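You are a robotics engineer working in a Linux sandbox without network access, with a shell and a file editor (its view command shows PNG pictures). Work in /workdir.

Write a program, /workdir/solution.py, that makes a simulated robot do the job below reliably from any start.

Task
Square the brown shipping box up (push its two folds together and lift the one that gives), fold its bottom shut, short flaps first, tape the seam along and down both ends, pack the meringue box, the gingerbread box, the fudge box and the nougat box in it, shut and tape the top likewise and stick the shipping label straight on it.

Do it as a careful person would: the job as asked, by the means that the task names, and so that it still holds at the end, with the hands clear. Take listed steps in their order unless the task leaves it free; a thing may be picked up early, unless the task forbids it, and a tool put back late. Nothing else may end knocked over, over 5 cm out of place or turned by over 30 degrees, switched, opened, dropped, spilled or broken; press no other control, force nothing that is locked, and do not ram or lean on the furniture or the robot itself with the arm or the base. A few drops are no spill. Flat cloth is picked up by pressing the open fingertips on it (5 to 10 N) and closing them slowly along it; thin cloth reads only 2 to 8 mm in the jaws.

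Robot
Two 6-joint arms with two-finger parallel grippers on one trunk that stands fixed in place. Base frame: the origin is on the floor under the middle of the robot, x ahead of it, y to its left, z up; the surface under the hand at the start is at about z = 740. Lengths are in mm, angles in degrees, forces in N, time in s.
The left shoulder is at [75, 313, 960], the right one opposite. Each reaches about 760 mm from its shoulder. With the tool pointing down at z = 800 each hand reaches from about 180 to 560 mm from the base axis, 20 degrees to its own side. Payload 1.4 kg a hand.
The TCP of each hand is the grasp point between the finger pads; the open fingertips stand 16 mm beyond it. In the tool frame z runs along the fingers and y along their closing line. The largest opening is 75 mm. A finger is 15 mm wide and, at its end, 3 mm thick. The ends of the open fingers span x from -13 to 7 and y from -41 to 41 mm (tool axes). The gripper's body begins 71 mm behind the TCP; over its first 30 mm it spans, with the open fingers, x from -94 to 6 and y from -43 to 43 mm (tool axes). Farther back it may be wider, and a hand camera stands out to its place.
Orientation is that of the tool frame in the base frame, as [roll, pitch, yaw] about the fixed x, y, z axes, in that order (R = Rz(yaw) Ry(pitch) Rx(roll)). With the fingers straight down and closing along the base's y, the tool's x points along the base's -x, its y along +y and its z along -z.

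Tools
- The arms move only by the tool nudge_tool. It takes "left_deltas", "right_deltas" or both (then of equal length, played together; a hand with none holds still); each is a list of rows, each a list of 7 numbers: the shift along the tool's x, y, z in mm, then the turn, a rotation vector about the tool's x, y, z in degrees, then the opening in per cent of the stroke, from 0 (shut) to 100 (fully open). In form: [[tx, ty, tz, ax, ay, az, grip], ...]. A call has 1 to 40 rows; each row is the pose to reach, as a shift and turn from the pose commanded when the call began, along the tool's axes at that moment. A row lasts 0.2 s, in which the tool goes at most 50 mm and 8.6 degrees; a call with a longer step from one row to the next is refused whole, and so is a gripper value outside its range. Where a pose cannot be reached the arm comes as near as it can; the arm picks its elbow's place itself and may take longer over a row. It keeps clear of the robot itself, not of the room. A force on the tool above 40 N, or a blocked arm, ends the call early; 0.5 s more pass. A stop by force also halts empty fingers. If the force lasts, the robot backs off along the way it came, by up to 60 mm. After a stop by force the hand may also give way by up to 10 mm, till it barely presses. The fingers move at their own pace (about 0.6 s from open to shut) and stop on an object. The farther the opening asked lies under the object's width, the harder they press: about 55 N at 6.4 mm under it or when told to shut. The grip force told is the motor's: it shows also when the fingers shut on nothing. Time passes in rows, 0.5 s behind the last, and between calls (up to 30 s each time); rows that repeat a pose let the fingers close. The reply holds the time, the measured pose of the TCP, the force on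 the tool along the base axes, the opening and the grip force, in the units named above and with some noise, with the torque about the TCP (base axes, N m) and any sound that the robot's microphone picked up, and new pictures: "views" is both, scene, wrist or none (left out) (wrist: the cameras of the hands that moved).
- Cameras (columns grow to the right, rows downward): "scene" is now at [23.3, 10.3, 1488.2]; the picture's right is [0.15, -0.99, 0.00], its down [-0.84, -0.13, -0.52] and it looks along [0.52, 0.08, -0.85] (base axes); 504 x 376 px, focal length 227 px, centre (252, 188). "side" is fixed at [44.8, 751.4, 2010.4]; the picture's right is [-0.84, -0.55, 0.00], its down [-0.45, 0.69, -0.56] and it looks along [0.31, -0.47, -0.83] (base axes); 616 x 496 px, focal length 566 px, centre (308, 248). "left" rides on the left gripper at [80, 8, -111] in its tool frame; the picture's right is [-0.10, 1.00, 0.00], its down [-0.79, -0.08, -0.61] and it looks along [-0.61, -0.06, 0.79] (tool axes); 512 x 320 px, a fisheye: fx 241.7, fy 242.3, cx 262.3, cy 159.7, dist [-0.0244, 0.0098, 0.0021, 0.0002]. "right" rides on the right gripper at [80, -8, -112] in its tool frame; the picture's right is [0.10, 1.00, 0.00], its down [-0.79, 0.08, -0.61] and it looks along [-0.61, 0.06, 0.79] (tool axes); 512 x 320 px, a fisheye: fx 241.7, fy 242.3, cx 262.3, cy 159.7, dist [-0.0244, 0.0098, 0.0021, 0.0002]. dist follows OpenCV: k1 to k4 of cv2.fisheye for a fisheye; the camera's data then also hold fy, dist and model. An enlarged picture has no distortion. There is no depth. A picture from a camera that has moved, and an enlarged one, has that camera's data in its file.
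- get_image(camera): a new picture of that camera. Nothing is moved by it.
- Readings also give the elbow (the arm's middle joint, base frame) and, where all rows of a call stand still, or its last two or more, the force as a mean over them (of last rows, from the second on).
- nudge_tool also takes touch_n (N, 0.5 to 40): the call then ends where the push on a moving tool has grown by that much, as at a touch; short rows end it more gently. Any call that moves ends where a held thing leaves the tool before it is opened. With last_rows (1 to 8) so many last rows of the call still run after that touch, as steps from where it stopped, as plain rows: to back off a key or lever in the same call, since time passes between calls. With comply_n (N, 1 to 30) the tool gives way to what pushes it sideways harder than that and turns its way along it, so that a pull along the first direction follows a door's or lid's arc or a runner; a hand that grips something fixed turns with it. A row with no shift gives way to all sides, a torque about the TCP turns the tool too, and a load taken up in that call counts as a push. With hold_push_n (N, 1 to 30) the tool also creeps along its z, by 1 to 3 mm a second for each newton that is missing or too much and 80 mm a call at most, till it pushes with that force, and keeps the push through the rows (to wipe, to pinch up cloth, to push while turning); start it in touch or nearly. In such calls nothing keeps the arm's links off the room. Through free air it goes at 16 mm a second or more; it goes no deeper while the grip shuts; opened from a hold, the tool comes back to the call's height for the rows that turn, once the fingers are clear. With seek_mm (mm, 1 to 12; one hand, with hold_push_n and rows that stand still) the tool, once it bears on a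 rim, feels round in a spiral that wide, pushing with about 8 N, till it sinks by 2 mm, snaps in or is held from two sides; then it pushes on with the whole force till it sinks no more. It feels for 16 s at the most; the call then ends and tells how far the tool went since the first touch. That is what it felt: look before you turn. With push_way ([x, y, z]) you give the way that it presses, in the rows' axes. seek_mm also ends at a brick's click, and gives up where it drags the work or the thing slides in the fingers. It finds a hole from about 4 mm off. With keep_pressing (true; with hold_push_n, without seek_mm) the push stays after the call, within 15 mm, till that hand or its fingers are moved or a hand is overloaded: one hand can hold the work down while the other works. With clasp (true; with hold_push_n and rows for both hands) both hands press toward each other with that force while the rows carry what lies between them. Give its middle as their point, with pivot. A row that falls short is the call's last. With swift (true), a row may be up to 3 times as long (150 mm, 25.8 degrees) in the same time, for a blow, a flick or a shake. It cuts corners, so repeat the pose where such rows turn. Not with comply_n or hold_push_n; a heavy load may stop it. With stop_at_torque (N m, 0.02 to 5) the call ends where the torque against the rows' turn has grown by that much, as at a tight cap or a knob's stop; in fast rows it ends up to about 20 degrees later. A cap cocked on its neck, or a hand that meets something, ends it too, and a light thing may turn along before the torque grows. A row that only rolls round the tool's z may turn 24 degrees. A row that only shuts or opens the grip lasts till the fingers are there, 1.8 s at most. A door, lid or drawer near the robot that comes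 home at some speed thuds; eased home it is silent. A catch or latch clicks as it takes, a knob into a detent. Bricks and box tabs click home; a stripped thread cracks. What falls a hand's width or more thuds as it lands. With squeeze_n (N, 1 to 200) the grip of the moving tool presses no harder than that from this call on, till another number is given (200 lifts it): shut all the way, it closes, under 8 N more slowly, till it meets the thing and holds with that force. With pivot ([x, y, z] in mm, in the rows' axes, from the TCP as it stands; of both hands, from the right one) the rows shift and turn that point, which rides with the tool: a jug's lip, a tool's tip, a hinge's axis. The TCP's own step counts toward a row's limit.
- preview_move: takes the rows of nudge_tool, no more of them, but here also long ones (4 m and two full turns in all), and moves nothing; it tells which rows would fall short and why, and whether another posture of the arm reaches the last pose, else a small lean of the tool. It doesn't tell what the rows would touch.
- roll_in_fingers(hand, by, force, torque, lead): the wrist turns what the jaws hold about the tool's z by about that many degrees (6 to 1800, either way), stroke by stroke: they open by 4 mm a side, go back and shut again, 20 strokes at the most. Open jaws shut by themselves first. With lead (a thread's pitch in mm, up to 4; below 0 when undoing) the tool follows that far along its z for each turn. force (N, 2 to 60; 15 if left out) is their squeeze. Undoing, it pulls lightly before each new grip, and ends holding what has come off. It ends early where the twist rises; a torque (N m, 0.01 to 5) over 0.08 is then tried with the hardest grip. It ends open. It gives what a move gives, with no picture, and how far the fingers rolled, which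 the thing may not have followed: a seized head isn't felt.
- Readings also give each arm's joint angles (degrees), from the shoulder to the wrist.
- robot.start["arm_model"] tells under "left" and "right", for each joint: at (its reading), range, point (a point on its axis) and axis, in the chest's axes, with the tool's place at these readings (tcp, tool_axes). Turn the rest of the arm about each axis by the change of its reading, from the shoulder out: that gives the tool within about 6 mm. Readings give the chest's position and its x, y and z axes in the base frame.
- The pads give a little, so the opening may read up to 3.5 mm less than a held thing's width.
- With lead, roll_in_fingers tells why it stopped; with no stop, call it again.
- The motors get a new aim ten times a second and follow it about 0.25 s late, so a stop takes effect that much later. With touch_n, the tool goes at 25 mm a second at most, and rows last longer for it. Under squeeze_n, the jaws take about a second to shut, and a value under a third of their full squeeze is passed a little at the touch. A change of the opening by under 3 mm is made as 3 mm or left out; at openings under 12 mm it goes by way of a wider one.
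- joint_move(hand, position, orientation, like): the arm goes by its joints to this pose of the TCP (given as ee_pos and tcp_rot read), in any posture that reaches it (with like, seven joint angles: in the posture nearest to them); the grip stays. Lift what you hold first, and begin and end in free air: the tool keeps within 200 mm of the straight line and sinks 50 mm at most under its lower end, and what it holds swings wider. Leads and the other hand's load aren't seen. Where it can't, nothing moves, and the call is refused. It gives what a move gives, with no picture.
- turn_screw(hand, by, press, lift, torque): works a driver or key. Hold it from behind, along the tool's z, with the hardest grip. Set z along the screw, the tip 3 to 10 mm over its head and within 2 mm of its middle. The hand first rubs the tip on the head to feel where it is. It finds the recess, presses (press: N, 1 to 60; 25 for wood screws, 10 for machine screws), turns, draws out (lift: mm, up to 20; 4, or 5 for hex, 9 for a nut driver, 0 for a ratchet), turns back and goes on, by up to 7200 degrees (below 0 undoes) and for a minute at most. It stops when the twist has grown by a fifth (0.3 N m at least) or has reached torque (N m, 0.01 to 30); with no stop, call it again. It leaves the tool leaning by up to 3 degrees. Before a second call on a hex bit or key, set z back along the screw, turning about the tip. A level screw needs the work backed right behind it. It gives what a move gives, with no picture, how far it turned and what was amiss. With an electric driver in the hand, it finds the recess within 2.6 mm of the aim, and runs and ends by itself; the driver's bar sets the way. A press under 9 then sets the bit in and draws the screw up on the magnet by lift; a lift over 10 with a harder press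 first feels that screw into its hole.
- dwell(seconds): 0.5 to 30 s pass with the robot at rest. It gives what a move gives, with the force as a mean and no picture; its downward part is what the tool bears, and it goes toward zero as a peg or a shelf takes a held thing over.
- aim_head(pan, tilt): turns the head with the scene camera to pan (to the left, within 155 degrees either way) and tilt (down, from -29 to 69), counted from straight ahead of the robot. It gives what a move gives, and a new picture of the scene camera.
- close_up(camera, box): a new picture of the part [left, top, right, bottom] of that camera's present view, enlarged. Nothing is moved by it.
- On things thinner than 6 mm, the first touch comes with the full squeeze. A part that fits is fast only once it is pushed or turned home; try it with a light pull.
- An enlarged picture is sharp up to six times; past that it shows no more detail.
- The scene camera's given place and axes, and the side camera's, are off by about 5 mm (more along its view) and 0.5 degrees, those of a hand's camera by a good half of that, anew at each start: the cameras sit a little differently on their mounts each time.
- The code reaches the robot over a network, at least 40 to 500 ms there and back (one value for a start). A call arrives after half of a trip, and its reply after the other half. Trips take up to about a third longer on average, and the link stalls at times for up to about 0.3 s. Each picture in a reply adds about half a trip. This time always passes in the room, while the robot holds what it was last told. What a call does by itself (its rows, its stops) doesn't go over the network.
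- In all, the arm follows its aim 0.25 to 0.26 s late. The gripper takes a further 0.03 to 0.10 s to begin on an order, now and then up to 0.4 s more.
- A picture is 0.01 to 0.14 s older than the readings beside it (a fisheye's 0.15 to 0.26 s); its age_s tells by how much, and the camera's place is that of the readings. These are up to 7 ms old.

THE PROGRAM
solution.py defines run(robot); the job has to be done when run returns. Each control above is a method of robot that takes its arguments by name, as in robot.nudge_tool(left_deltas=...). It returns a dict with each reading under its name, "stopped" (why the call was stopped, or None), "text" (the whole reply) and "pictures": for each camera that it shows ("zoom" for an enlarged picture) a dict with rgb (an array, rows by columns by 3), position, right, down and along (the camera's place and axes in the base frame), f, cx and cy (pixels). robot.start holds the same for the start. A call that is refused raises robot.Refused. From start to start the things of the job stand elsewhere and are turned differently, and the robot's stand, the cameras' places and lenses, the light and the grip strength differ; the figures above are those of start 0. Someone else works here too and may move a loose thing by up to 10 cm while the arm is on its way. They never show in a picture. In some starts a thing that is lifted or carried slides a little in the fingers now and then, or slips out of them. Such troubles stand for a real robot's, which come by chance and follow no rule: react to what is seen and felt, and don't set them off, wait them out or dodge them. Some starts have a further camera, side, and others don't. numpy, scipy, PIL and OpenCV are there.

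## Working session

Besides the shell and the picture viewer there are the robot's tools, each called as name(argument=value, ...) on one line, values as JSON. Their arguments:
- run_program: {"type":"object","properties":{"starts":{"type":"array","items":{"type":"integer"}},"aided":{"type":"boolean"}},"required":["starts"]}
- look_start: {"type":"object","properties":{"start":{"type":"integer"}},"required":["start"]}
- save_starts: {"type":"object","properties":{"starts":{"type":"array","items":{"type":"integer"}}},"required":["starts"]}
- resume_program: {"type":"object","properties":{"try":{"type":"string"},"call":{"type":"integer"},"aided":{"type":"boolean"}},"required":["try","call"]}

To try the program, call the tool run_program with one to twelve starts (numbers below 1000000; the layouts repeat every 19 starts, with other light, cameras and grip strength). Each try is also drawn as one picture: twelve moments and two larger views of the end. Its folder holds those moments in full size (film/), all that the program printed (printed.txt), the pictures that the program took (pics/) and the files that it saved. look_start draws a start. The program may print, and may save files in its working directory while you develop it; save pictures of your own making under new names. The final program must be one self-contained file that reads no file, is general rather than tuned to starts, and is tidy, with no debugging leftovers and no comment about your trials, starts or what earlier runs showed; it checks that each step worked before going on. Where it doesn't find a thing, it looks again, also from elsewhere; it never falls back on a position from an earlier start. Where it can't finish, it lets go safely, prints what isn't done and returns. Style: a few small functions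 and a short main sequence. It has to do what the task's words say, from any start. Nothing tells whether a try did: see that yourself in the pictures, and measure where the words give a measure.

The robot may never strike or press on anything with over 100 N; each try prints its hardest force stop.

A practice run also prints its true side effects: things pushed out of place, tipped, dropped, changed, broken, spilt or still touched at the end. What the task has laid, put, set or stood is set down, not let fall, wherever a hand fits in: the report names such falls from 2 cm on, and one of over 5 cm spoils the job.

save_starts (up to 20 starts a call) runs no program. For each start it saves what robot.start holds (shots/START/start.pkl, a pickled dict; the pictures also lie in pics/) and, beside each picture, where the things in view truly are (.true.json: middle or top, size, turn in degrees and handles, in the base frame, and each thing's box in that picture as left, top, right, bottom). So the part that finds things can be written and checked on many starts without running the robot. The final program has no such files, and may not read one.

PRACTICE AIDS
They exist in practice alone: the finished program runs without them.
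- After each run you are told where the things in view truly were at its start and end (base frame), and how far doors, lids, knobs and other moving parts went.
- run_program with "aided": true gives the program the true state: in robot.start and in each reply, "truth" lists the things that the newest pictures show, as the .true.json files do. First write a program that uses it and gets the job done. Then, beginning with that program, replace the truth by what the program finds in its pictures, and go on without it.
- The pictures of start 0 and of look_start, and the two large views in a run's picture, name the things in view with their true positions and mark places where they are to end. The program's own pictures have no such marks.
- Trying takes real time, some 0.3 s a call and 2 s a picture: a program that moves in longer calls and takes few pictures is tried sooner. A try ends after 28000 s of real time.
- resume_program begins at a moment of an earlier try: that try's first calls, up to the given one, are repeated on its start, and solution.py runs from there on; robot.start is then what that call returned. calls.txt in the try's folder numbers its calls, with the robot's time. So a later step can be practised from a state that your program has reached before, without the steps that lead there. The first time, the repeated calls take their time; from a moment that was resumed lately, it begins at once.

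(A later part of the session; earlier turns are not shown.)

```bash
cd /workdir; cat src/c_robot.py
```

```text
# ---------------------------------------------------------------- the arms

JOINTS = [0, 1, 3, 4, 5, 6]                           # the readings that belong to real joints
STIFFNESS = np.radians([80, 80, 80, 12, 12, 12]) * 1000  # N mm per degree
FRICTION = np.array([0.3, 0.9, 0.9, 0.9, 0.9, 0.7])   # degrees by which a joint trails its command
HOME = np.array([0.0, 0, 90, 0, 90, 0])               # upper arm upright, hand straight ahead
PARKED = np.array([-42.0, 0, 95, 75, 90, 0])
SHOWN = np.array([[26, 54, 48, 79, 90, 35], [-17, 40, 66, 75, 38, -102], [-27, 36, 70, 67, 42, 16],
                  [-39, 6, 125, 54, 45, 1], [1, 1, 103, 76, 90, 44], [8, -23, 131, 43, 36, -66],
                  [6, -43, 159, 13, 36, -87], [44, -10, 153, -38, 56, -68], [24, 21, 115, -27, 39, -56],
                  [20, 30, 90, 35, 50, -30]], float)   # postures in which the head sees both fingertips
TIP = 16.0                                            # a hand's frame lies this far beyond the TCP
FREE = np.zeros(3)
OTHER, WAYS = {"left": "right", "right": "left"}, {"left": 1, "right": -1}
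ROOM = [block(np.eye(4), (100, -900, 0), (1000, 900, TABLE + 75)),   # what lies on the table, and the easel behind
        block(shift(630, 0, TABLE) @ turn(Y, 30), (0, -450, 0), (300, 450, 300))]
TRUNK = [block(np.eye(4), (-100, -420, 0), (115, 420, 830)), block(np.eye(4), (-40, -35, 0), (30, 35, 1600)),
         *(block(shift(y=y), (0, -110, 0), (140, 110, 865)) for y in (-313, 313))]


class Miss(Exception):
    """A step didn't work."""


def check(condition, trouble):
    if not condition:
        raise Miss(trouble)


def hand(tip, toward=0, pitch=90, roll=0, lean=0):
    """A hand frame whose fingers point along this heading and so far down, leaning to the right.

    Unrolled, the camera is below the hand; a roll of 90 takes it to the left.
    """
    return frame(tip) @ turn(Z, toward) @ turn(X, lean) @ turn(Y, 90 + pitch) @ turn(Z, roll)


def hand_blocks(T, opening=75):
    """The room that a hand takes up."""
    side = opening / 2
    return [block(T, low, high) for low, high in (
        ((-30, -side - 8, -35), (6, side + 8, 0)), ((-65, -side - 18, -60), (6, side + 18, -35)),
        ((-100, -side - 42, -125), (8, side + 42, -60)), ((-80, -36, -250), (0, 36, -125)),
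        ((0, -25, -160), (112, 25, -105)))]


def hand_balls(opening):
    """Balls (x, y, z, radius) that cover a hand."""
    finger = np.array([(0, 1, -4, 5), (-6, 3, -20, 9), (0, 5, -38, 7), (-31, 5, -39, 8), (-45, 8, -55, 10),
                       (-4, 12, -72, 11), (-85, 10, -82, 14)]) + (0, opening / 2, 0, 0)
    side = np.vstack([finger, (-80, 30, -105, 18), (-45, 30, -105, 18), (-10, 30, -105, 18)])
    return np.vstack([side, side * (1, -1, 1, 1), (-45, 0, -140, 40), (25, 0, -150, 10), (50, 0, -145, 10),
                      (88, 0, -130, 26)])


def carried(T, balls):
    return np.c_[at(T, balls[:, :3]), balls[:, 3]]


def clearance(balls, blocks):
    """The least gap between balls and blocks; below 0 where they overlap."""
    gaps = [np.inf]
    for T, half in blocks:
        d = np.abs((balls[:, :3] - T[:3, 3]) @ T[:3, :3]) - half
        gaps.append((np.linalg.norm(np.maximum(d, 0), axis=1) + np.minimum(d.max(1), 0) - balls[:, 3]).min())
    return min(gaps)


def easiest(options, trouble):
    """The earliest of the options that gives about as little trouble as any."""
    best = (np.inf, None)
    for i, option in enumerate(options):
        if best[0] > 8 * i / len(options):
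            best = min(best, (trouble(option) + 8 * i / len(options), i))
    log("easiest", best[1], [o for o in options[best[1]] if np.ndim(o) == 0] if isinstance(options[0], tuple) else options[best[1]] if np.ndim(options[0]) == 0 else "", round(best[0], 1))
    return options[best[1]]


class Arm:
    """One arm: its geometry, how far it truly is from its readings, and what it was last told."""

    def __init__(self, start, side):
        model, chest = start["arm_model"][side], np.array(start["chest position"])
        self.zero, self.limits = np.array(model["at"])[JOINTS], (np.array(model["range"])[JOINTS] + (1, -1)).T
        self.pivots, self.axes = np.array(model["point"])[JOINTS] + chest, unit(np.array(model["axis"])[JOINTS])
        self.tool = aim(model["tcp"] + chest, *np.array(model["tool_axes"])[[2, 0]])
        self.home = self.chain(HOME)
        self.error = np.zeros(9)                      # joint offsets and a shift of the shoulder
        self.read = self.goal = self.told = np.array(start[side + "_joint angles"])[JOINTS]
        self.lead, self.bias = np.zeros(6), np.zeros(6)
        self.push, self.trim, self.grip = np.zeros(3), np.zeros(3), 100.0
        self.camera = moved(inv(self.chain(self.read)[0]), start["pictures"][side])
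        self.hold()

    def hold(self, name=None, grasp=np.eye(4), balls=(), load=(FREE, 0), point=FREE):
        """Note what the hand holds, and in which grasp.

        In the thing's frame, balls cover it, load is its middle and weight, and point where it pushes.
        """
        self.thing, self.grasp, self.held = name, grasp, carried(inv(grasp), np.reshape(balls, (-1, 4)))
        self.load, self.point = (at(inv(grasp), load[0]), load[1]), at(inv(grasp), point)

    def chain(self, q):
        """The TCP's frame, the joints' places and their axes, as the robot reckons them."""
        T, pivots, axes = np.eye(4), [], []
        for pivot, axis, angle in zip(self.pivots, self.axes, q - self.zero):
            pivots.append(at(T, pivot))
            axes.append(T[:3, :3] @ axis)
            T = T @ turn(axis, angle, pivot)
        return T @ self.tool, np.array(pivots), np.array(axes)

    def pose(self, q):
        """Where the hand truly is at these readings."""
        return frame(self.error[6:]) @ self.chain(q + self.error[:6])[0] @ shift(z=TIP)

    def jacobian(self, q, point):
        """How far a point of the hand moves for a degree of each joint."""
        T, pivots, axes = self.chain(q + self.error[:6])
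        return np.radians(np.cross(axes, at(T, TIP * Z + point) - pivots)).T

    def solve(self, T):
        """The readings that put the hand at T, and by how much T lies beyond the arm's length."""
        home, (base, shoulder, elbow, pitch, yaw, roll), axes = self.home
        motion, hand_way = frame(-self.error[6:]) @ T @ inv(home @ shift(z=TIP)), axes[0, 2]
        wrist = at(motion, (yaw[0], roll[1], roll[2])) - base
        down, left, spin = Rotation.from_matrix((turn(Z, -heading(wrist)) @ motion)[:3, :3]).as_euler("YZX", True)
        upper, fore, span = (complex(v[0], v[2]) for v in (
            elbow - shoulder, pitch - elbow, (np.hypot(*wrist[:2]), 0, wrist[2]) + base - shoulder
            - (yaw - pitch)[0] * np.array([cos(down), 0, -sin(down)])))
        bend = np.arccos(np.clip((abs(span) ** 2 - abs(upper) ** 2 - abs(fore) ** 2) / abs(2 * upper * fore), -1, 1))
        first = np.angle((abs(upper) + abs(fore) * np.exp(-1j * bend)) * upper / span, True)
        second = np.degrees(bend) + np.angle(fore / upper, True)
        q = HOME + (hand_way * heading(wrist), first, second, down - first - second, -hand_way * left, hand_way * spin)
        return q - self.error[:6], max(abs(span) - abs(upper) - abs(fore) + 4, 0)

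    def strain(self, path):
        """How ill a list of poses suits the arm: 0 if all are easy, over 14 if one can't be reached."""
        worst = 0
        for T in np.reshape(path, (-1, 4, 4)):
            q, beyond = self.solve(T)
            room = np.minimum(q - self.limits[0], self.limits[1] - q).min()
            gap = clearance(carried(T, np.array([(0, 0, -186, 85), (85, 0, -130, 40)])), TRUNK)
            worst = max(worst, beyond + max(13 - room, 0) + max(-gap, 0))
        return worst

    def give(self, q):
        """How far the soft joints must be told beyond q to bear the load and push as wanted."""
        middle, weight = self.load
        return np.degrees(self.push @ self.jacobian(q, self.point) + weight * self.jacobian(q, middle)[2]) / STIFFNESS

    def firmer(self, most):
        """The push, up to most, that takes up the better part of what the tip lags behind its goal."""
        J = self.jacobian(self.goal, self.point)
        softness = J * np.degrees(1 / STIFFNESS) @ J.T + np.eye(3)
        push = self.push + 0.8 * np.linalg.solve(softness, at(self.pose(self.goal) - self.pose(self.read), self.point))
        return push * min(1, most / (np.linalg.norm(push) + 1e-9))

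    def catch_up(self, force, most):
        """Trim the push, up to most, by what the tip lags behind its goal across the force; returns that lag."""
        J = self.jacobian(self.goal, self.point)
        across = np.eye(3) - np.outer(force, force) / (force @ force + 1e-9)
        lag = across @ at(self.pose(self.goal) - self.pose(self.read), self.point)
        self.trim = across @ (self.trim + 0.7 * np.linalg.solve(J * np.degrees(1 / STIFFNESS) @ J.T + np.eye(3), lag))
        self.trim *= min(1, most / (np.linalg.norm(self.trim) + 1e-9))
        return np.linalg.norm(lag)

    def command(self, q):
        """The command that brings the arm to q, ahead of it by the joints' friction."""
        self.lead, self.goal = np.clip(self.lead + 6 * (q - self.goal), -FRICTION, FRICTION), q
        return np.clip(q + self.lead + self.bias + self.give(q), *self.limits)

    def balls(self, q, opening=None):
        T, pivots, _ = self.chain(q + self.error[:6])
        links = np.vstack([np.linspace(pivots[1:3], pivots[2:4], 7).reshape(-1, 3), pivots[4:]])
        own = carried(T @ shift(z=TIP), np.vstack([hand_balls(0.75 * self.grip if opening is None else opening), self.held]))
        return carried(frame(self.error[6:]), np.vstack([np.c_[links, np.full(len(links), 44)], own]))

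    def blocks(self):
        pivots = self.chain(self.read + self.error[:6])[1] + self.error[6:]
        links = [block(aim(a, b - a, X + Y), (-42, -42, -35), (42, 42, np.linalg.norm(b - a) + 35))
                 for a, b in zip(pivots[1:5], pivots[2:])]
        return links + hand_blocks(self.pose(self.read), 0.75 * self.grip)


class Rig:
    """The robot, moved by true poses of its fingertips."""

    def __init__(self, robot):
        self.robot, self.last = robot, robot.start
        self.arms = {side: Arm(robot.start, side) for side in HANDS}
        self.camera, self.camera_error = robot.start["pictures"]["scene"], np.eye(4)
        self.places, self.shapes, self.rooms = {}, {}, {}   # by name, a thing's frame, its shape and the blocks round it
        self.sounds, self.berths = "", list(BERTHS)

    def remember(self, name, T, shape, room=None):
        self.places[name], self.shapes[name], self.rooms[name] = T, shape, placed(T, room or shape.solids)
        return T

    def around(self, *but):
        """The blocks round the things on the table."""
        return [b for name, blocks in self.rooms.items() if name not in but for b in blocks]

    def note(self, reply):
        self.last = reply
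        self.sounds += "".join(line for line in reply["text"].splitlines() if "heard" in line)
        for side, arm in self.arms.items():
            arm.read = np.array(reply[side + "_joint angles"])[JOINTS]
        return reply

    def pose(self, side):
        return self.arms[side].pose(self.arms[side].read)

    def goal(self, side):
        return self.arms[side].pose(self.arms[side].goal)

    def opening(self, side):
        return self.last[side + "_opening"]

    def anchor(self, side):
        """Tell the arm to stay where it is, so that its command is known."""
        arm = self.arms[side]
        q = arm.read
        T = arm.chain(q)[0]
        angles = Rotation.from_matrix(T[:3, :3]).as_euler("xyz", degrees=True)
        self.note(self.robot.joint_move(hand=side, position=T[:3, 3].tolist(), orientation=angles.tolist()))
        arm.told = arm.goal = q
        arm.lead, arm.bias, arm.push = np.zeros(6), np.zeros(6), np.zeros(3)

    def play(self, commands, **options):
        """Send equally long lists of joint commands as rows, split where a step is too long."""
        rows = {side: [] for side in commands}
        for step in zip(*commands.values()):
            ends = {side: ((rows[side] or [self.arms[side].told])[-1], q) for side, q in zip(commands, step)}
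            size = max(np.max(np.array(apart(*map(self.arms[side].pose, pair))) / (46, 7.8))
                       for side, pair in ends.items())
            for side, (a, b) in ends.items():
                rows[side] += list(np.linspace(a, b, int(size) + 2)[1:])
        for first in range(0, len(rows[side]), 40):
            deltas = {}
            for side in rows:
                arm, part = self.arms[side], rows[side][first:first + 40]
                base = inv(arm.chain(arm.told)[0])
                deltas[side + "_deltas"] = [[*D[:3, 3].tolist(), *rotvec(D).tolist(), arm.grip]
                                            for D in (base @ arm.chain(q)[0] for q in part)]
                arm.told = part[-1]
            reply = self.note(self.robot.nudge_tool(**deltas, **options))
            if reply["stopped"] or "short" in reply["text"]:
                log("STOP", reply["stopped"], [line for line in reply["text"].splitlines() if "short" in line])
                for side in rows:
                    self.anchor(side)
                return check(not reply["stopped"], reply["stopped"])

    def move(self, paths, speed=150, push=None):
        """Take the hands through their lists of poses, straight from one to the next, at speed mm/s.

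        push gives for a hand the force that its tip is to exert by the end of the first leg.
        """
        paths = {side: [self.goal(side), *np.reshape(path, (-1, 4, 4))] for side, path in paths.items()}
        commands = {side: [] for side in paths}
        for leg in zip(*(zip(path, path[1:]) for path in paths.values())):
            size = max(max(far, 5 * angle) for far, angle in (apart(*ends) for ends in leg))
            count = max(int(size / (0.2 * speed)) + 1, 4 if push else 1)
            for side, ends in zip(paths, leg):
                arm = self.arms[side]
                pushes = np.linspace(arm.push, (push or {}).get(side, arm.push), count + 1)
                for i in range(1, count + 1):
                    q, miss = arm.solve(between(*ends, i / count))
                    if miss > 2 or (q < arm.limits[0]).any() or (q > arm.limits[1]).any():
                        unreach(side, round(miss), q)
                    q = np.clip(q, *arm.limits)
                    arm.push = pushes[i]
                    commands[side].append(arm.command(q))
            push = None
        self.play(commands)

    def reach(self, poses, forces=None, most=6, within=3, speed=40):
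        """Move to poses, pushing up to most newtons harder till the tips are within so many mm of them.

        forces gives for a hand the force with which it bears on the work: that way the work stops it.
        """
        forces = {side: np.array((forces or {}).get(side, FREE), float) for side in poses}
        for _ in range(4):
            self.move(poses, speed, {side: forces[side] + self.arms[side].trim for side in poses})
            if max([self.arms[side].catch_up(forces[side], most) for side in poses]) < within:
                return True
        return False

    def ease(self, paths, speed=60):
        """Move, and stop pushing."""
        for side in paths:
            self.arms[side].trim = FREE
        self.move(paths, speed, dict.fromkeys(paths, FREE))

    def trouble(self, side, poses, blocks, opening):
        """How ill these poses suit the arm, and how much too near to the blocks they take it."""
        arm = self.arms[side]
        gap = min(clearance(arm.balls(arm.solve(T)[0], opening), blocks) for T in poses)
        return arm.strain(poses) + max(12 - gap, 0)

    def swing(self, postures):
        """Take the arms to these joint angles, each joint at an even pace."""
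        count = int(max(np.abs(q - self.arms[side].goal).max() for side, q in postures.items()) / 6) + 1
        steps = {side: np.linspace(self.arms[side].goal, q, count + 1)[1:] for side, q in postures.items()}
        self.play({side: [self.arms[side].command(q) for q in steps[side]] for side in steps})

    def route(self, side, end):
        """Joint angles on the way to end that keep clear of the things, the other arm and the trunk."""
        arm, other = self.arms[side], self.arms[OTHER[side]]
        blocks, others = ROOM + self.around(), other.balls(other.goal)

        def gap(q):
            balls = arm.balls(q)
            to_other = np.linalg.norm(balls[:, None, :3] - others[:, :3], axis=2) - balls[:, 3:] - others[:, 3]
            return min(clearance(balls, blocks), to_other.min() - 10, clearance(balls[13:], TRUNK) - 5)

        def steps(vias):
            stops = [arm.goal, *vias, end]
            return np.vstack([np.linspace(a, b, int(np.abs(b - a).max() / 5) + 2)[1:] for a, b in zip(stops, stops[1:])])

        def cost(vias):
            path = steps(vias)
            gone = np.cumsum(np.abs(np.diff(path, axis=0, prepend=[arm.goal]))[:, :4].max(1))
            wanted = np.minimum(30, np.minimum(first + gone, last + gone[-1] - gone)) - 3
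            return sum(max(want - gap(q), 0) for want, q in zip(wanted, path)), len(path)

        first, last, random = gap(arm.goal), gap(end), np.random.default_rng(0)
        line, best = np.linspace(arm.goal, end, 6)[[1, 4]], ((np.inf, 0), None)
        for i in range(150):
            vias = line - 9 * i * np.array([0, 1, 0, -0.5, 0, 0]) if i < 5 else best[1] + random.normal(0, 7, (2, 6))
            vias = np.clip(vias, *arm.limits)
            best = min(best, (cost(vias), vias), key=lambda b: b[0][0] + b[0][1] / 4)
            if best[0][0] < 4:
                break
        if i > 5: log("route", side, i, best[0], first, last)
        return steps(best[1])

    def travel(self, targets):
        """Take each hand in turn through free air to a pose, or to joint angles."""
        for side, target in targets.items():
            arm = self.arms[side]
            if np.ndim(target) == 2 and arm.strain(target) > 13: unreach(side, "travel", *arm.solve(target))
            end = np.clip(arm.solve(target)[0] if np.ndim(target) == 2 else target, *arm.limits)
            arm.push = arm.trim = FREE
            self.play({side: [arm.command(q) for q in self.route(side, end)]})

    def park(self, *sides):
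        self.travel({side: PARKED for side in sides or HANDS if np.abs(self.arms[side].goal - PARKED).max() > 1})

    def withdraw(self):
        """Stop pushing, let go of all that isn't carried, lift the hands clear and park them."""
        for side, arm in sorted(self.arms.items(), key=lambda item: bool(item[1].thing)):
            if np.abs(arm.goal - PARKED).max() > 1:
                self.anchor(side)
                if self.opening(side) < 8 and arm.thing != LABEL:
                    arm.hold()
                if not arm.thing:
                    self.grip({side: min(self.opening(side) + 12, 75)})
                T = self.pose(side)
                T = T @ shift(z=-50 * (T[2, 2] > -0.65 and not arm.thing))
                self.ease({side: [T, shift(z=150) @ T]})
                self.park(side)

    def settle(self, *sides):
        """In free air, correct the commands till the hands stand where they should."""
        for _ in range(4):
            commands = {}
            for side in sides:
                arm = self.arms[side]
                miss = arm.goal - arm.read
                if apart(self.pose(side), self.goal(side))[0] > 1.5 or np.abs(miss).max() > 0.7:
                    off = np.abs(miss) > 0.15
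                    lead = np.where(off, FRICTION * np.sign(miss), arm.lead)
                    q = arm.told + off * (miss + 0.8 * (lead - arm.lead) * (lead * arm.lead <= 0))
                    arm.lead, arm.bias = lead, q - arm.goal - lead - arm.give(arm.goal)
                    commands[side] = [np.clip(q, *arm.limits)] * 2
            if not commands:
                return
            self.play(commands)

    def grip(self, openings, squeeze=200):
        """Open or shut the fingers to so many millimetres."""
        for side, opening in openings.items():
            self.arms[side].grip = float(np.clip(opening / 0.75, 0, 100))
        self.play({side: [self.arms[side].told] * 4 for side in openings}, squeeze_n=squeeze)

    def rest(self, seconds=0.6):
        self.note(self.robot.dwell(seconds=seconds))

    def look(self, point, radius, side=None):
        """A close-up of what lies within radius of a point, from the head or from the hand on one side."""
        point, error, view = np.array(point, float), self.camera_error, moved(self.camera_error, self.camera)
        if side:
            arm, tcp = self.arms[side], self.pose(side) @ shift(z=-TIP)
            error, view = tcp @ inv(arm.chain(arm.read)[0]), moved(tcp, arm.camera)
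        size, pixel = np.array(view["rgb"].shape[1::-1]), project(view, point)
        half = np.minimum(size / size[1] * radius * scale(view, point), size / 2).astype(int)
        if side:
            off = (pixel - size / 2) / view["f"]
            pixel = size / 2 + view["f"] * unit(off) * np.arctan(np.linalg.norm(off))
        middle = np.clip(pixel, half, size - half).astype(int)
        reply = self.robot.close_up(camera=side or "scene", box=np.r_[middle - half, middle + half].tolist())
        return moved(error, reply["pictures"]["zoom"])

    def blocks(self):
        """The parts of the robot that may hide something from the head."""
        return TRUNK[:1] + [b for arm in self.arms.values() for b in arm.blocks()]


# ---------------------------------------------------------------- calibration

def finger_corners(side, opening):
    """The corners of the last 36 mm of a finger in the hand's frame: four at its tip, then four behind."""
    section = np.array([[5, 0, 0], [-6, 0, 0], [5, 2.5, 0], [-6, 2, 0],
                        [5.5, 0, -36], [-37, 0, -36], [5.5, 9.5, -36], [-37, 9, -36]])
    return (section + (0, opening / 2, 0)) * (1, side, 1)


def finger_match(picture, corners, reach):
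    """How well a dark finger with these corners fits, for every shift of up to reach pixels."""
    pixels = project(picture, corners)
    low = np.floor(pixels.min(0)).astype(int) - 8
    size = np.ceil(pixels.max(0)).astype(int) + 8 - low
    shape, root = np.zeros(size[::-1] * 3, np.uint8), np.ones(size[::-1], np.uint8)
    cv2.fillConvexPoly(shape, cv2.convexHull((((pixels - low) * 3 + 1) * 16).astype(np.int32)), 255, shift=4)
    cv2.fillConvexPoly(root, cv2.convexHull((pixels[4:] - low).astype(np.int32)), 0)
    shape = cv2.GaussianBlur(cv2.resize(shape, tuple(size), interpolation=cv2.INTER_AREA) / 255, (0, 0), 1)
    weight = np.clip(cv2.distanceTransform(root, cv2.DIST_L2, 3) / 8 - 0.5, 0, 1)
    outline = (-np.dstack(np.gradient(shape)) * weight[..., None]).astype(np.float32)
    slope = np.dstack(np.gradient(cv2.GaussianBlur(np.log(picture["rgb"].max(2) + np.float32(10)), (0, 0), 0.8)))
    slope /= np.linalg.norm(slope, axis=2, keepdims=True) + 0.1
    window = cv2.warpAffine(slope, np.c_[np.eye(2), reach - low], tuple(size + 2 * reach))
    return cv2.matchTemplate(window, outline, cv2.TM_CCORR) / np.linalg.norm(outline, axis=2).sum()


def find_fingertips(picture, T, opening, reach, slack):
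    """The pixels of both fingertips, sought within reach mm of the pose T; None if they don't show."""
    reach, slack = (int(mm * scale(picture, T[:3, 3])) for mm in (reach, slack))
    fingers = [at(T, finger_corners(side, opening)) for side in (-1, 1)]
    fits = [finger_match(picture, corners, reach + slack) for corners in fingers]
    both = sum(cv2.dilate(fit, np.ones((2 * slack + 1,) * 2)) for fit in fits)[slack:-slack, slack:-slack]
    u, v = cv2.minMaxLoc(cv2.GaussianBlur(both, (0, 0), 2))[3]
    peaks = [cv2.minMaxLoc(fit[v:v + 2 * slack + 1, u:u + 2 * slack + 1]) for fit in fits]
    if min(peak[1] for peak in peaks) < 0.33:
        return None
    return np.array([project(picture, corners[:4].mean(0)) + peak[3] + (u, v) - reach - slack
                     for corners, peak in zip(fingers, peaks)])


def fit_arm(arm, views):
    """Find an arm's errors from (readings, opening, picture) views of its fingertips; True if they agree."""
    def misses(error):
        arm.error, found = error, []
        for q, opening, picture, pixels in seen:
            tips = at(arm.pose(q), [finger_corners(side, opening)[:4].mean(0) for side in (-1, 1)])
            miss = (project(picture, tips) - pixels) / scale(picture, tips[0])
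            found += [miss.mean(0), (miss[0] - miss[1]) / 0.6]
        return np.concatenate(found + [error / (1, 1.5, 1.5, 4, 3, 3, 20, 10, 8)])

    for reach, slack in ((38, 5), (12, 3), (4, 2)):
        seen = [(q, opening, picture, find_fingertips(picture, arm.pose(q), opening, reach, slack))
                for q, opening, picture in views]
        seen = [view for view in seen if view[3] is not None]
        fit = least_squares(misses, arm.error, loss="soft_l1")
        arm.error = fit.x
    log("cal", len(seen), fit.fun[:-9].std(), fit.x)
    return len(seen) >= 6 and np.median(np.abs(fit.fun)) < 1.5


def calibrate(rig, side):
    """Show a hand to the head in several postures, and learn how far it is from its readings."""
    views = []
    rig.grip({side: 75})
    for q in SHOWN:
        rig.swing({side: q})
        rig.rest()
        views.append((rig.arms[side].read, rig.opening(side), rig.look(rig.pose(side)[:3, 3], 80)))
    rig.swing({side: PARKED})
    check(fit_arm(rig.arms[side], views), f"the {side} fingertips can't be made out")
```

```bash
cd /workdir; cat src/e_square.py; cat exp/dev.py; cat mk.sh l.sh m.sh
```

```text
# ---------------------------------------------------------------- squaring up

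SKEWS = (3, 90, 20, 50, 84, 96, 72, 61, 40, 30, 11)


def prise(rig, bench):
    """Hook a finger into the slot between the upper flaps and raise the left wall, to take the folds off their dead centre."""
    def stop(angle, way=None):
        along, pitch, lean = way or stopping
        tip = (along, SLOT + CARD + reach * cos(angle) + 2, -3)
        return bench @ hand(tip, pitch=pitch, lean=-max(lean, angle / 2.5))

    def hook(angle, short=0, way=None):
        along, pitch, lean = way or hooking
        edge = (along, SLOT + CARD - short, CARD + reach * sin(angle))
        return bench @ hand(edge, pitch=pitch, lean=np.interp(angle, (2, 40), (max(lean, 14), lean))) @ shift(0, 24, 5)

    def feel(short):
        above = hook(2, short) @ shift(z=-18)
        rig.move({"right": [above, above, hook(2, short) @ shift(z=7), hook(2, short) @ shift(z=7)]}, 40)
        tip = at(inv(hook(2)), rig.pose("right")[:3, 3])
        log("feel", short, tip)
        return tip[2]

    def clasp(angle):
        way = unit(stop(angle)[:3, 3] - hook(angle)[:3, 3]) * (5 - angle / 20)
        rig.move({"left": stop(angle), "right": hook(angle)}, 50, {"left": -way * (1, 1, 0) - 2 * Z, "right": way + Z * (angle > 2)})

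    left, others, reach = bench[:3, 1], rig.around(BOX), 2 * SHORT - CARD
    hooking = easiest([(along, pitch, lean) for lean in (6, 14, 22, 30, 38) for pitch in (87, 77, 67) for along in (-80, 80)],
                      lambda way: rig.trouble("right", [hook(2, 16, way), hook(40, 0, way)], others, 48))
    ways = [(hooking[0] * part, pitch, lean) for part in (0.9, 1.3, 0.5) for lean in (10, 0) for pitch in (80, 92, 68, 56)]
    stopping = easiest(ways, lambda way: rig.trouble("left", [frame(8 * left) @ stop(2, way), stop(40, way)], others, 0))
    beside = {"left": frame(8 * left) @ stop(2), "right": hook(2, 16) @ shift(z=-18)}
    rig.grip({"left": 0, "right": 48})
    rig.travel({side: shift(z=100) @ T for side, T in beside.items()})
    rig.move({side: shift(z=22) @ T for side, T in beside.items()})
    confirm(rig, BOX)
    rig.settle(*HANDS)
    rig.move(beside, 40)
    top = feel(16)
    check(any(feel(short) > top + 3.5 for short in np.arange(8, -12, -2.5)), "the finger finds no slot in the flat box")
    rig.move({"left": stop(2), "right": rig.goal("right")}, 40)
    dev(rig, "in!")
    for angle in (2, 12, 22, 31, 40):
        clasp(angle)
        dev(rig, "up")
    rig.rest(8)
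    dev(rig, "held!")
    for angle in (30, 18):
        clasp(angle)
    rig.ease({"left": stop(18), "right": hook(18)})
    rig.move({"left": frame(90 * Z + 8 * left) @ stop(18), "right": hook(18, 2) @ shift(z=-90)}, 80)
    rig.park()
    dev(rig, "rest!")


def erect(rig, bench, first):
    """Push the folds together, lift the right one and take it past square, since the card springs back."""
    def slide(skew):
        return 2 * SHORT * (cos(min(first, 85)) - cos(min(skew, 85)))

    def stop(skew, way=None):
        along, pitch = way or stopping
        tip = (along, FOLD + 2 - slide(skew), np.interp(skew, (15, 30, 55), (-3, 8, 13)))
        return bench @ hand(tip, pitch=pitch, lean=-np.interp(skew, (20, 85, 115), (0, 33, 53)))

    def fork(skew, way=None):
        along, pitch, lean = way or forking
        fold = np.array([along, -SLOT - slide(skew) - 2 * SHORT * cos(skew), 2 * SHORT * sin(skew) + 2 * CARD])
        behind = np.interp(skew, (3, 90, 120, 150), (2, 3, 11, 24))
        return bench @ hand(fold - (0, behind, 15), pitch=pitch, lean=lean) @ shift(y=7.5 / sin(lean))

    left, others = bench[:3, 1], rig.around(BOX)
    ways = [(along, pitch) for pitch in (85, 78, 70, 92, 62, 54) for along in (-15, 10, -38, 35)]
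    stopping = easiest(ways, lambda way: rig.trouble(
        "left", [frame(5 * left) @ stop(first, way), stop(55, way), stop(115, way)], others, 0))
    forking = easiest([(*way, lean) for lean in (22, 14) for way in ways], lambda way: rig.trouble(
        "right", [frame(-5 * left) @ fork(first, way), fork(90, way), fork(138, way)], others, 15 / sin(way[2])))
    beside = {"left": frame(8 * left) @ stop(first), "right": frame(-8 * left) @ fork(first)}
    rig.grip({"left": 0, "right": 15 / sin(forking[2])})
    rig.travel({side: shift(z=110) @ T for side, T in beside.items()})
    rig.move({side: shift(z=30) @ T for side, T in beside.items()})
    confirm(rig, BOX)
    rig.settle(*HANDS)
    rig.move({side: shift(z=-3) @ T for side, T in beside.items()}, 40)
    rig.rest()
    rig.move({"left": stop(first), "right": fork(first)}, push={"left": -4 * left - 2 * Z, "right": 4 * left})
    dev(rig, "squeeze!")
    for skew in (skew for skew in (12, 25, 40, 55, 70, 85, 100, 115) if skew > first):
        ahead, down = np.interp(skew, (100, 115), (4, 3)), np.interp(skew, (12, 70, 100, 115), (0, 2, 4, 6))
        rig.move({"left": stop(skew), "right": fork(skew)}, 60, {"left": -ahead * left, "right": ahead * left - down * Z})
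        dev(rig, "th%d" % skew)
        if skew == 25:
            check(find_lying(rig, (25, 15, 4))[1] > 4, "the folds don't give")
    rig.move({"right": fork(115)}, push={"right": left - 7 * Z})
    rig.ease({"left": [stop(115) @ shift(z=-10), shift(z=20) @ stop(115) @ shift(z=-60)]}, 100)
    rig.remember(BOX, bench @ shift(y=-slide(90)), lying(115))
    rig.park("left")
    for skew, down in ((125, 5), (140, 3)):
        rig.move({"right": fork(skew)}, 60, {"right": 0.5 * left - down * Z})
    rig.rest(22)
    dev(rig, "held!")
    rig.ease({"right": [fork(125), fork(110), fork(95), frame(40 * Z - 40 * left) @ fork(90)]})
    rig.remember(BOX, rig.places[BOX], lying(90))
    rig.park()


def square_up(rig):
    bench, skew = find_lying(rig, SKEWS)
    if skew < 10:
        prise(rig, bench)
        bench, skew = find_lying(rig, (7, 15, 3, 11, 20))
    if skew < 80:
        erect(rig, bench, skew if skew > 20 else 3)
        check(find_lying(rig, SKEWS)[1] > 80, "the box doesn't stay square")

# ---- dev helpers
import pickle,os,time as _time
np.set_printoptions(precision=1,suppress=True,linewidth=200)
LOG=open('log.txt','w');ALL=set();CUR=[''];NOPIC=[False]
def log(*a): print(*a,file=LOG,flush=True)
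def things(r): return {t['name'].replace('brown shipping box','').strip():t for t in r.get('truth',[])}
class Counted:
    def __init__(s,robot,n=0): s._r,s.n,s.start,s.Refused=robot,n,robot.start,robot.Refused
    def __getattr__(s,k):
        f=getattr(s._r,k)
        def g(**a):
            s.n+=1;r=f(**a)
            for l in r['text'].splitlines():
                if 'heard' in l and 'rip' not in l: log('  #%d'%s.n,l)
            return r
        return g
def dev(g,tag,P=None,rad=240):
    if NOPIC[0] or not('!' in tag or CUR[0] in ALL): return
    if P is None: P=g.places[BOX][:3,3]*(1,1,0)+(0,0,850)
    p=g.side or g.camera;P=np.array(P,float);size=np.array(p['rgb'].shape[1::-1])
    half=np.minimum(size/size[1]*rad*scale(p,P),size/2).astype(int);m=np.clip(project(p,P),half,size-half).astype(int)
    r=g.robot.close_up(camera='side' if g.side else 'scene',box=np.r_[m-half,m+half].tolist())
    os.makedirs('s',exist_ok=True);im=r['pictures']['zoom']['rgb'][:,:,::-1].copy()
    cv2.putText(im,'%d %s'%(g.robot.n,tag),(4,22),0,.7,(0,255,255),2);cv2.imwrite('s/%04d.png'%g.robot.n,im)
    t=things(r)
    log('#%d'%g.robot.n,tag,'|',' '.join(f"{''.join(w[0] for w in k.split())}={v['now']:.0f}" for k,v in sorted(t.items()) if 'now' in v and abs(v['now'])>1.6),'| in',t.get('inside',{}).get('top'),t.get('inside',{}).get('yaw'),'| tips',g.pose('left')[:3,3],g.pose('right')[:3,3],'| F',np.round(g.last['left_force']).astype(int),np.round(g.last['right_force']).astype(int))
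def save(g,name):
    os.makedirs('ck',exist_ok=True)
    pickle.dump(({n:(dict((k,tuple(s)) for k,s in v.items()) if n=='shapes' else v) for n,v in vars(g).items() if n not in('robot','arms')},{h:vars(a) for h,a in g.arms.items()},g.robot.n),open(f'ck/{name}.pkl','wb'))
def load(robot,path):
    G,A,n=pickle.load(open(path,'rb'))
    g=Rig.__new__(Rig);vars(g).update(G);g.robot=Counted(robot,n);g.arms={};g.shapes={k:Shape(*s) for k,s in g.shapes.items()}
    for h in A: g.arms[h]=Arm.__new__(Arm);vars(g.arms[h]).update(A[h])
    return g
UN=[0]
def unreach(*a):
    UN[0]+=1
    if UN[0]<4 or UN[0]%20==0: log('UNREACH',UN[0],*a)
_attempt,_Rig,_steps=attempt,Rig.__init__,list(STEPS)
def attempt(g,step,*a):
    i=next((i for i,s in enumerate(_steps) if s[1:]==(step,*a) and i>getattr(g,'done',-1)),None);CUR[0]=step.__name__;UN[0]=0
    if i is not None: save(g,'%02d'%i)
    log('==',i,step.__name__,'call',g.robot.n,'t=%.0f'%g.last['time'],_time.strftime('%H:%M'))
    r=_attempt(g,step,*a)
    if r: log('GAVE UP')
    if i is not None: g.done=i
    if i==len(_steps)-1 and not r: log('ALL DONE t=%.0f'%g.last['time'],_time.strftime('%H:%M'))
    return r
NO=int(os.getcwd().split('start')[-1].split('_')[0]) if 'start' in os.getcwd() else -1
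_calibrate=calibrate
def calibrate(g,side):
    f='/workdir/cache/%d_%s.npy'%(NO,side)
    if os.path.exists(f): g.arms[side].error=np.load(f);return
    _calibrate(g,side);np.save(f,g.arms[side].error)
for _i in (1,2): _steps[_i]=(_steps[_i][0],calibrate,_steps[_i][2])
_withdraw=Rig.withdraw
def withdraw(g): dev(g,'miss!');_withdraw(g)
Rig.withdraw=withdraw
_run=run
def run(robot):
    global STEPS
    if RESUME:
        g=load(robot,'/workdir/runs/%s/ck/%02d.pkl'%RESUME);STEPS=_steps[RESUME[1]:LAST+1];Rig.__init__=lambda s,r:vars(s).update(vars(g))
    else:
        STEPS=_steps[:LAST+1];robot=Counted(robot)
        def init(s,r): _Rig(s,r);s.side=r.start['pictures'].get('side')
        Rig.__init__=init
    _run(robot)
RESUME,LAST=None,99
def tries(n):
    global TRIES
    TRIES=n
#!/bin/bash
# mk.sh ['python lines'] : dev build
cd /workdir; cat src/[a-y]_*.py exp/dev.py > solution.py; echo "$1" >> solution.py; python3 -m py_compile solution.py
#!/bin/bash
# l.sh RUN [grep-pattern] : condensed log
cd /workdir; for d in runs/$1*; do echo "### $d"; grep -E "${2:-^==|MISS|STOP|UNREACH|heard|DONE|route}" $d/log.txt | cut -c1-${W:-200}; tail -n 6 $d/printed.txt | cut -c1-200; done
#!/bin/bash
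# m.sh RUN from to [cols height]: montage of dev shots between two call numbers
cd /workdir; d=$(ls -d runs/$1* | head -1); python3 tools/mont.py view/a.png ${4:-5} ${5:-300} $(for f in $d/s/*.png; do n=$((10#$(basename $f .png))); [ $n -ge $2 -a $n -le $3 ] && echo $f; done)
```

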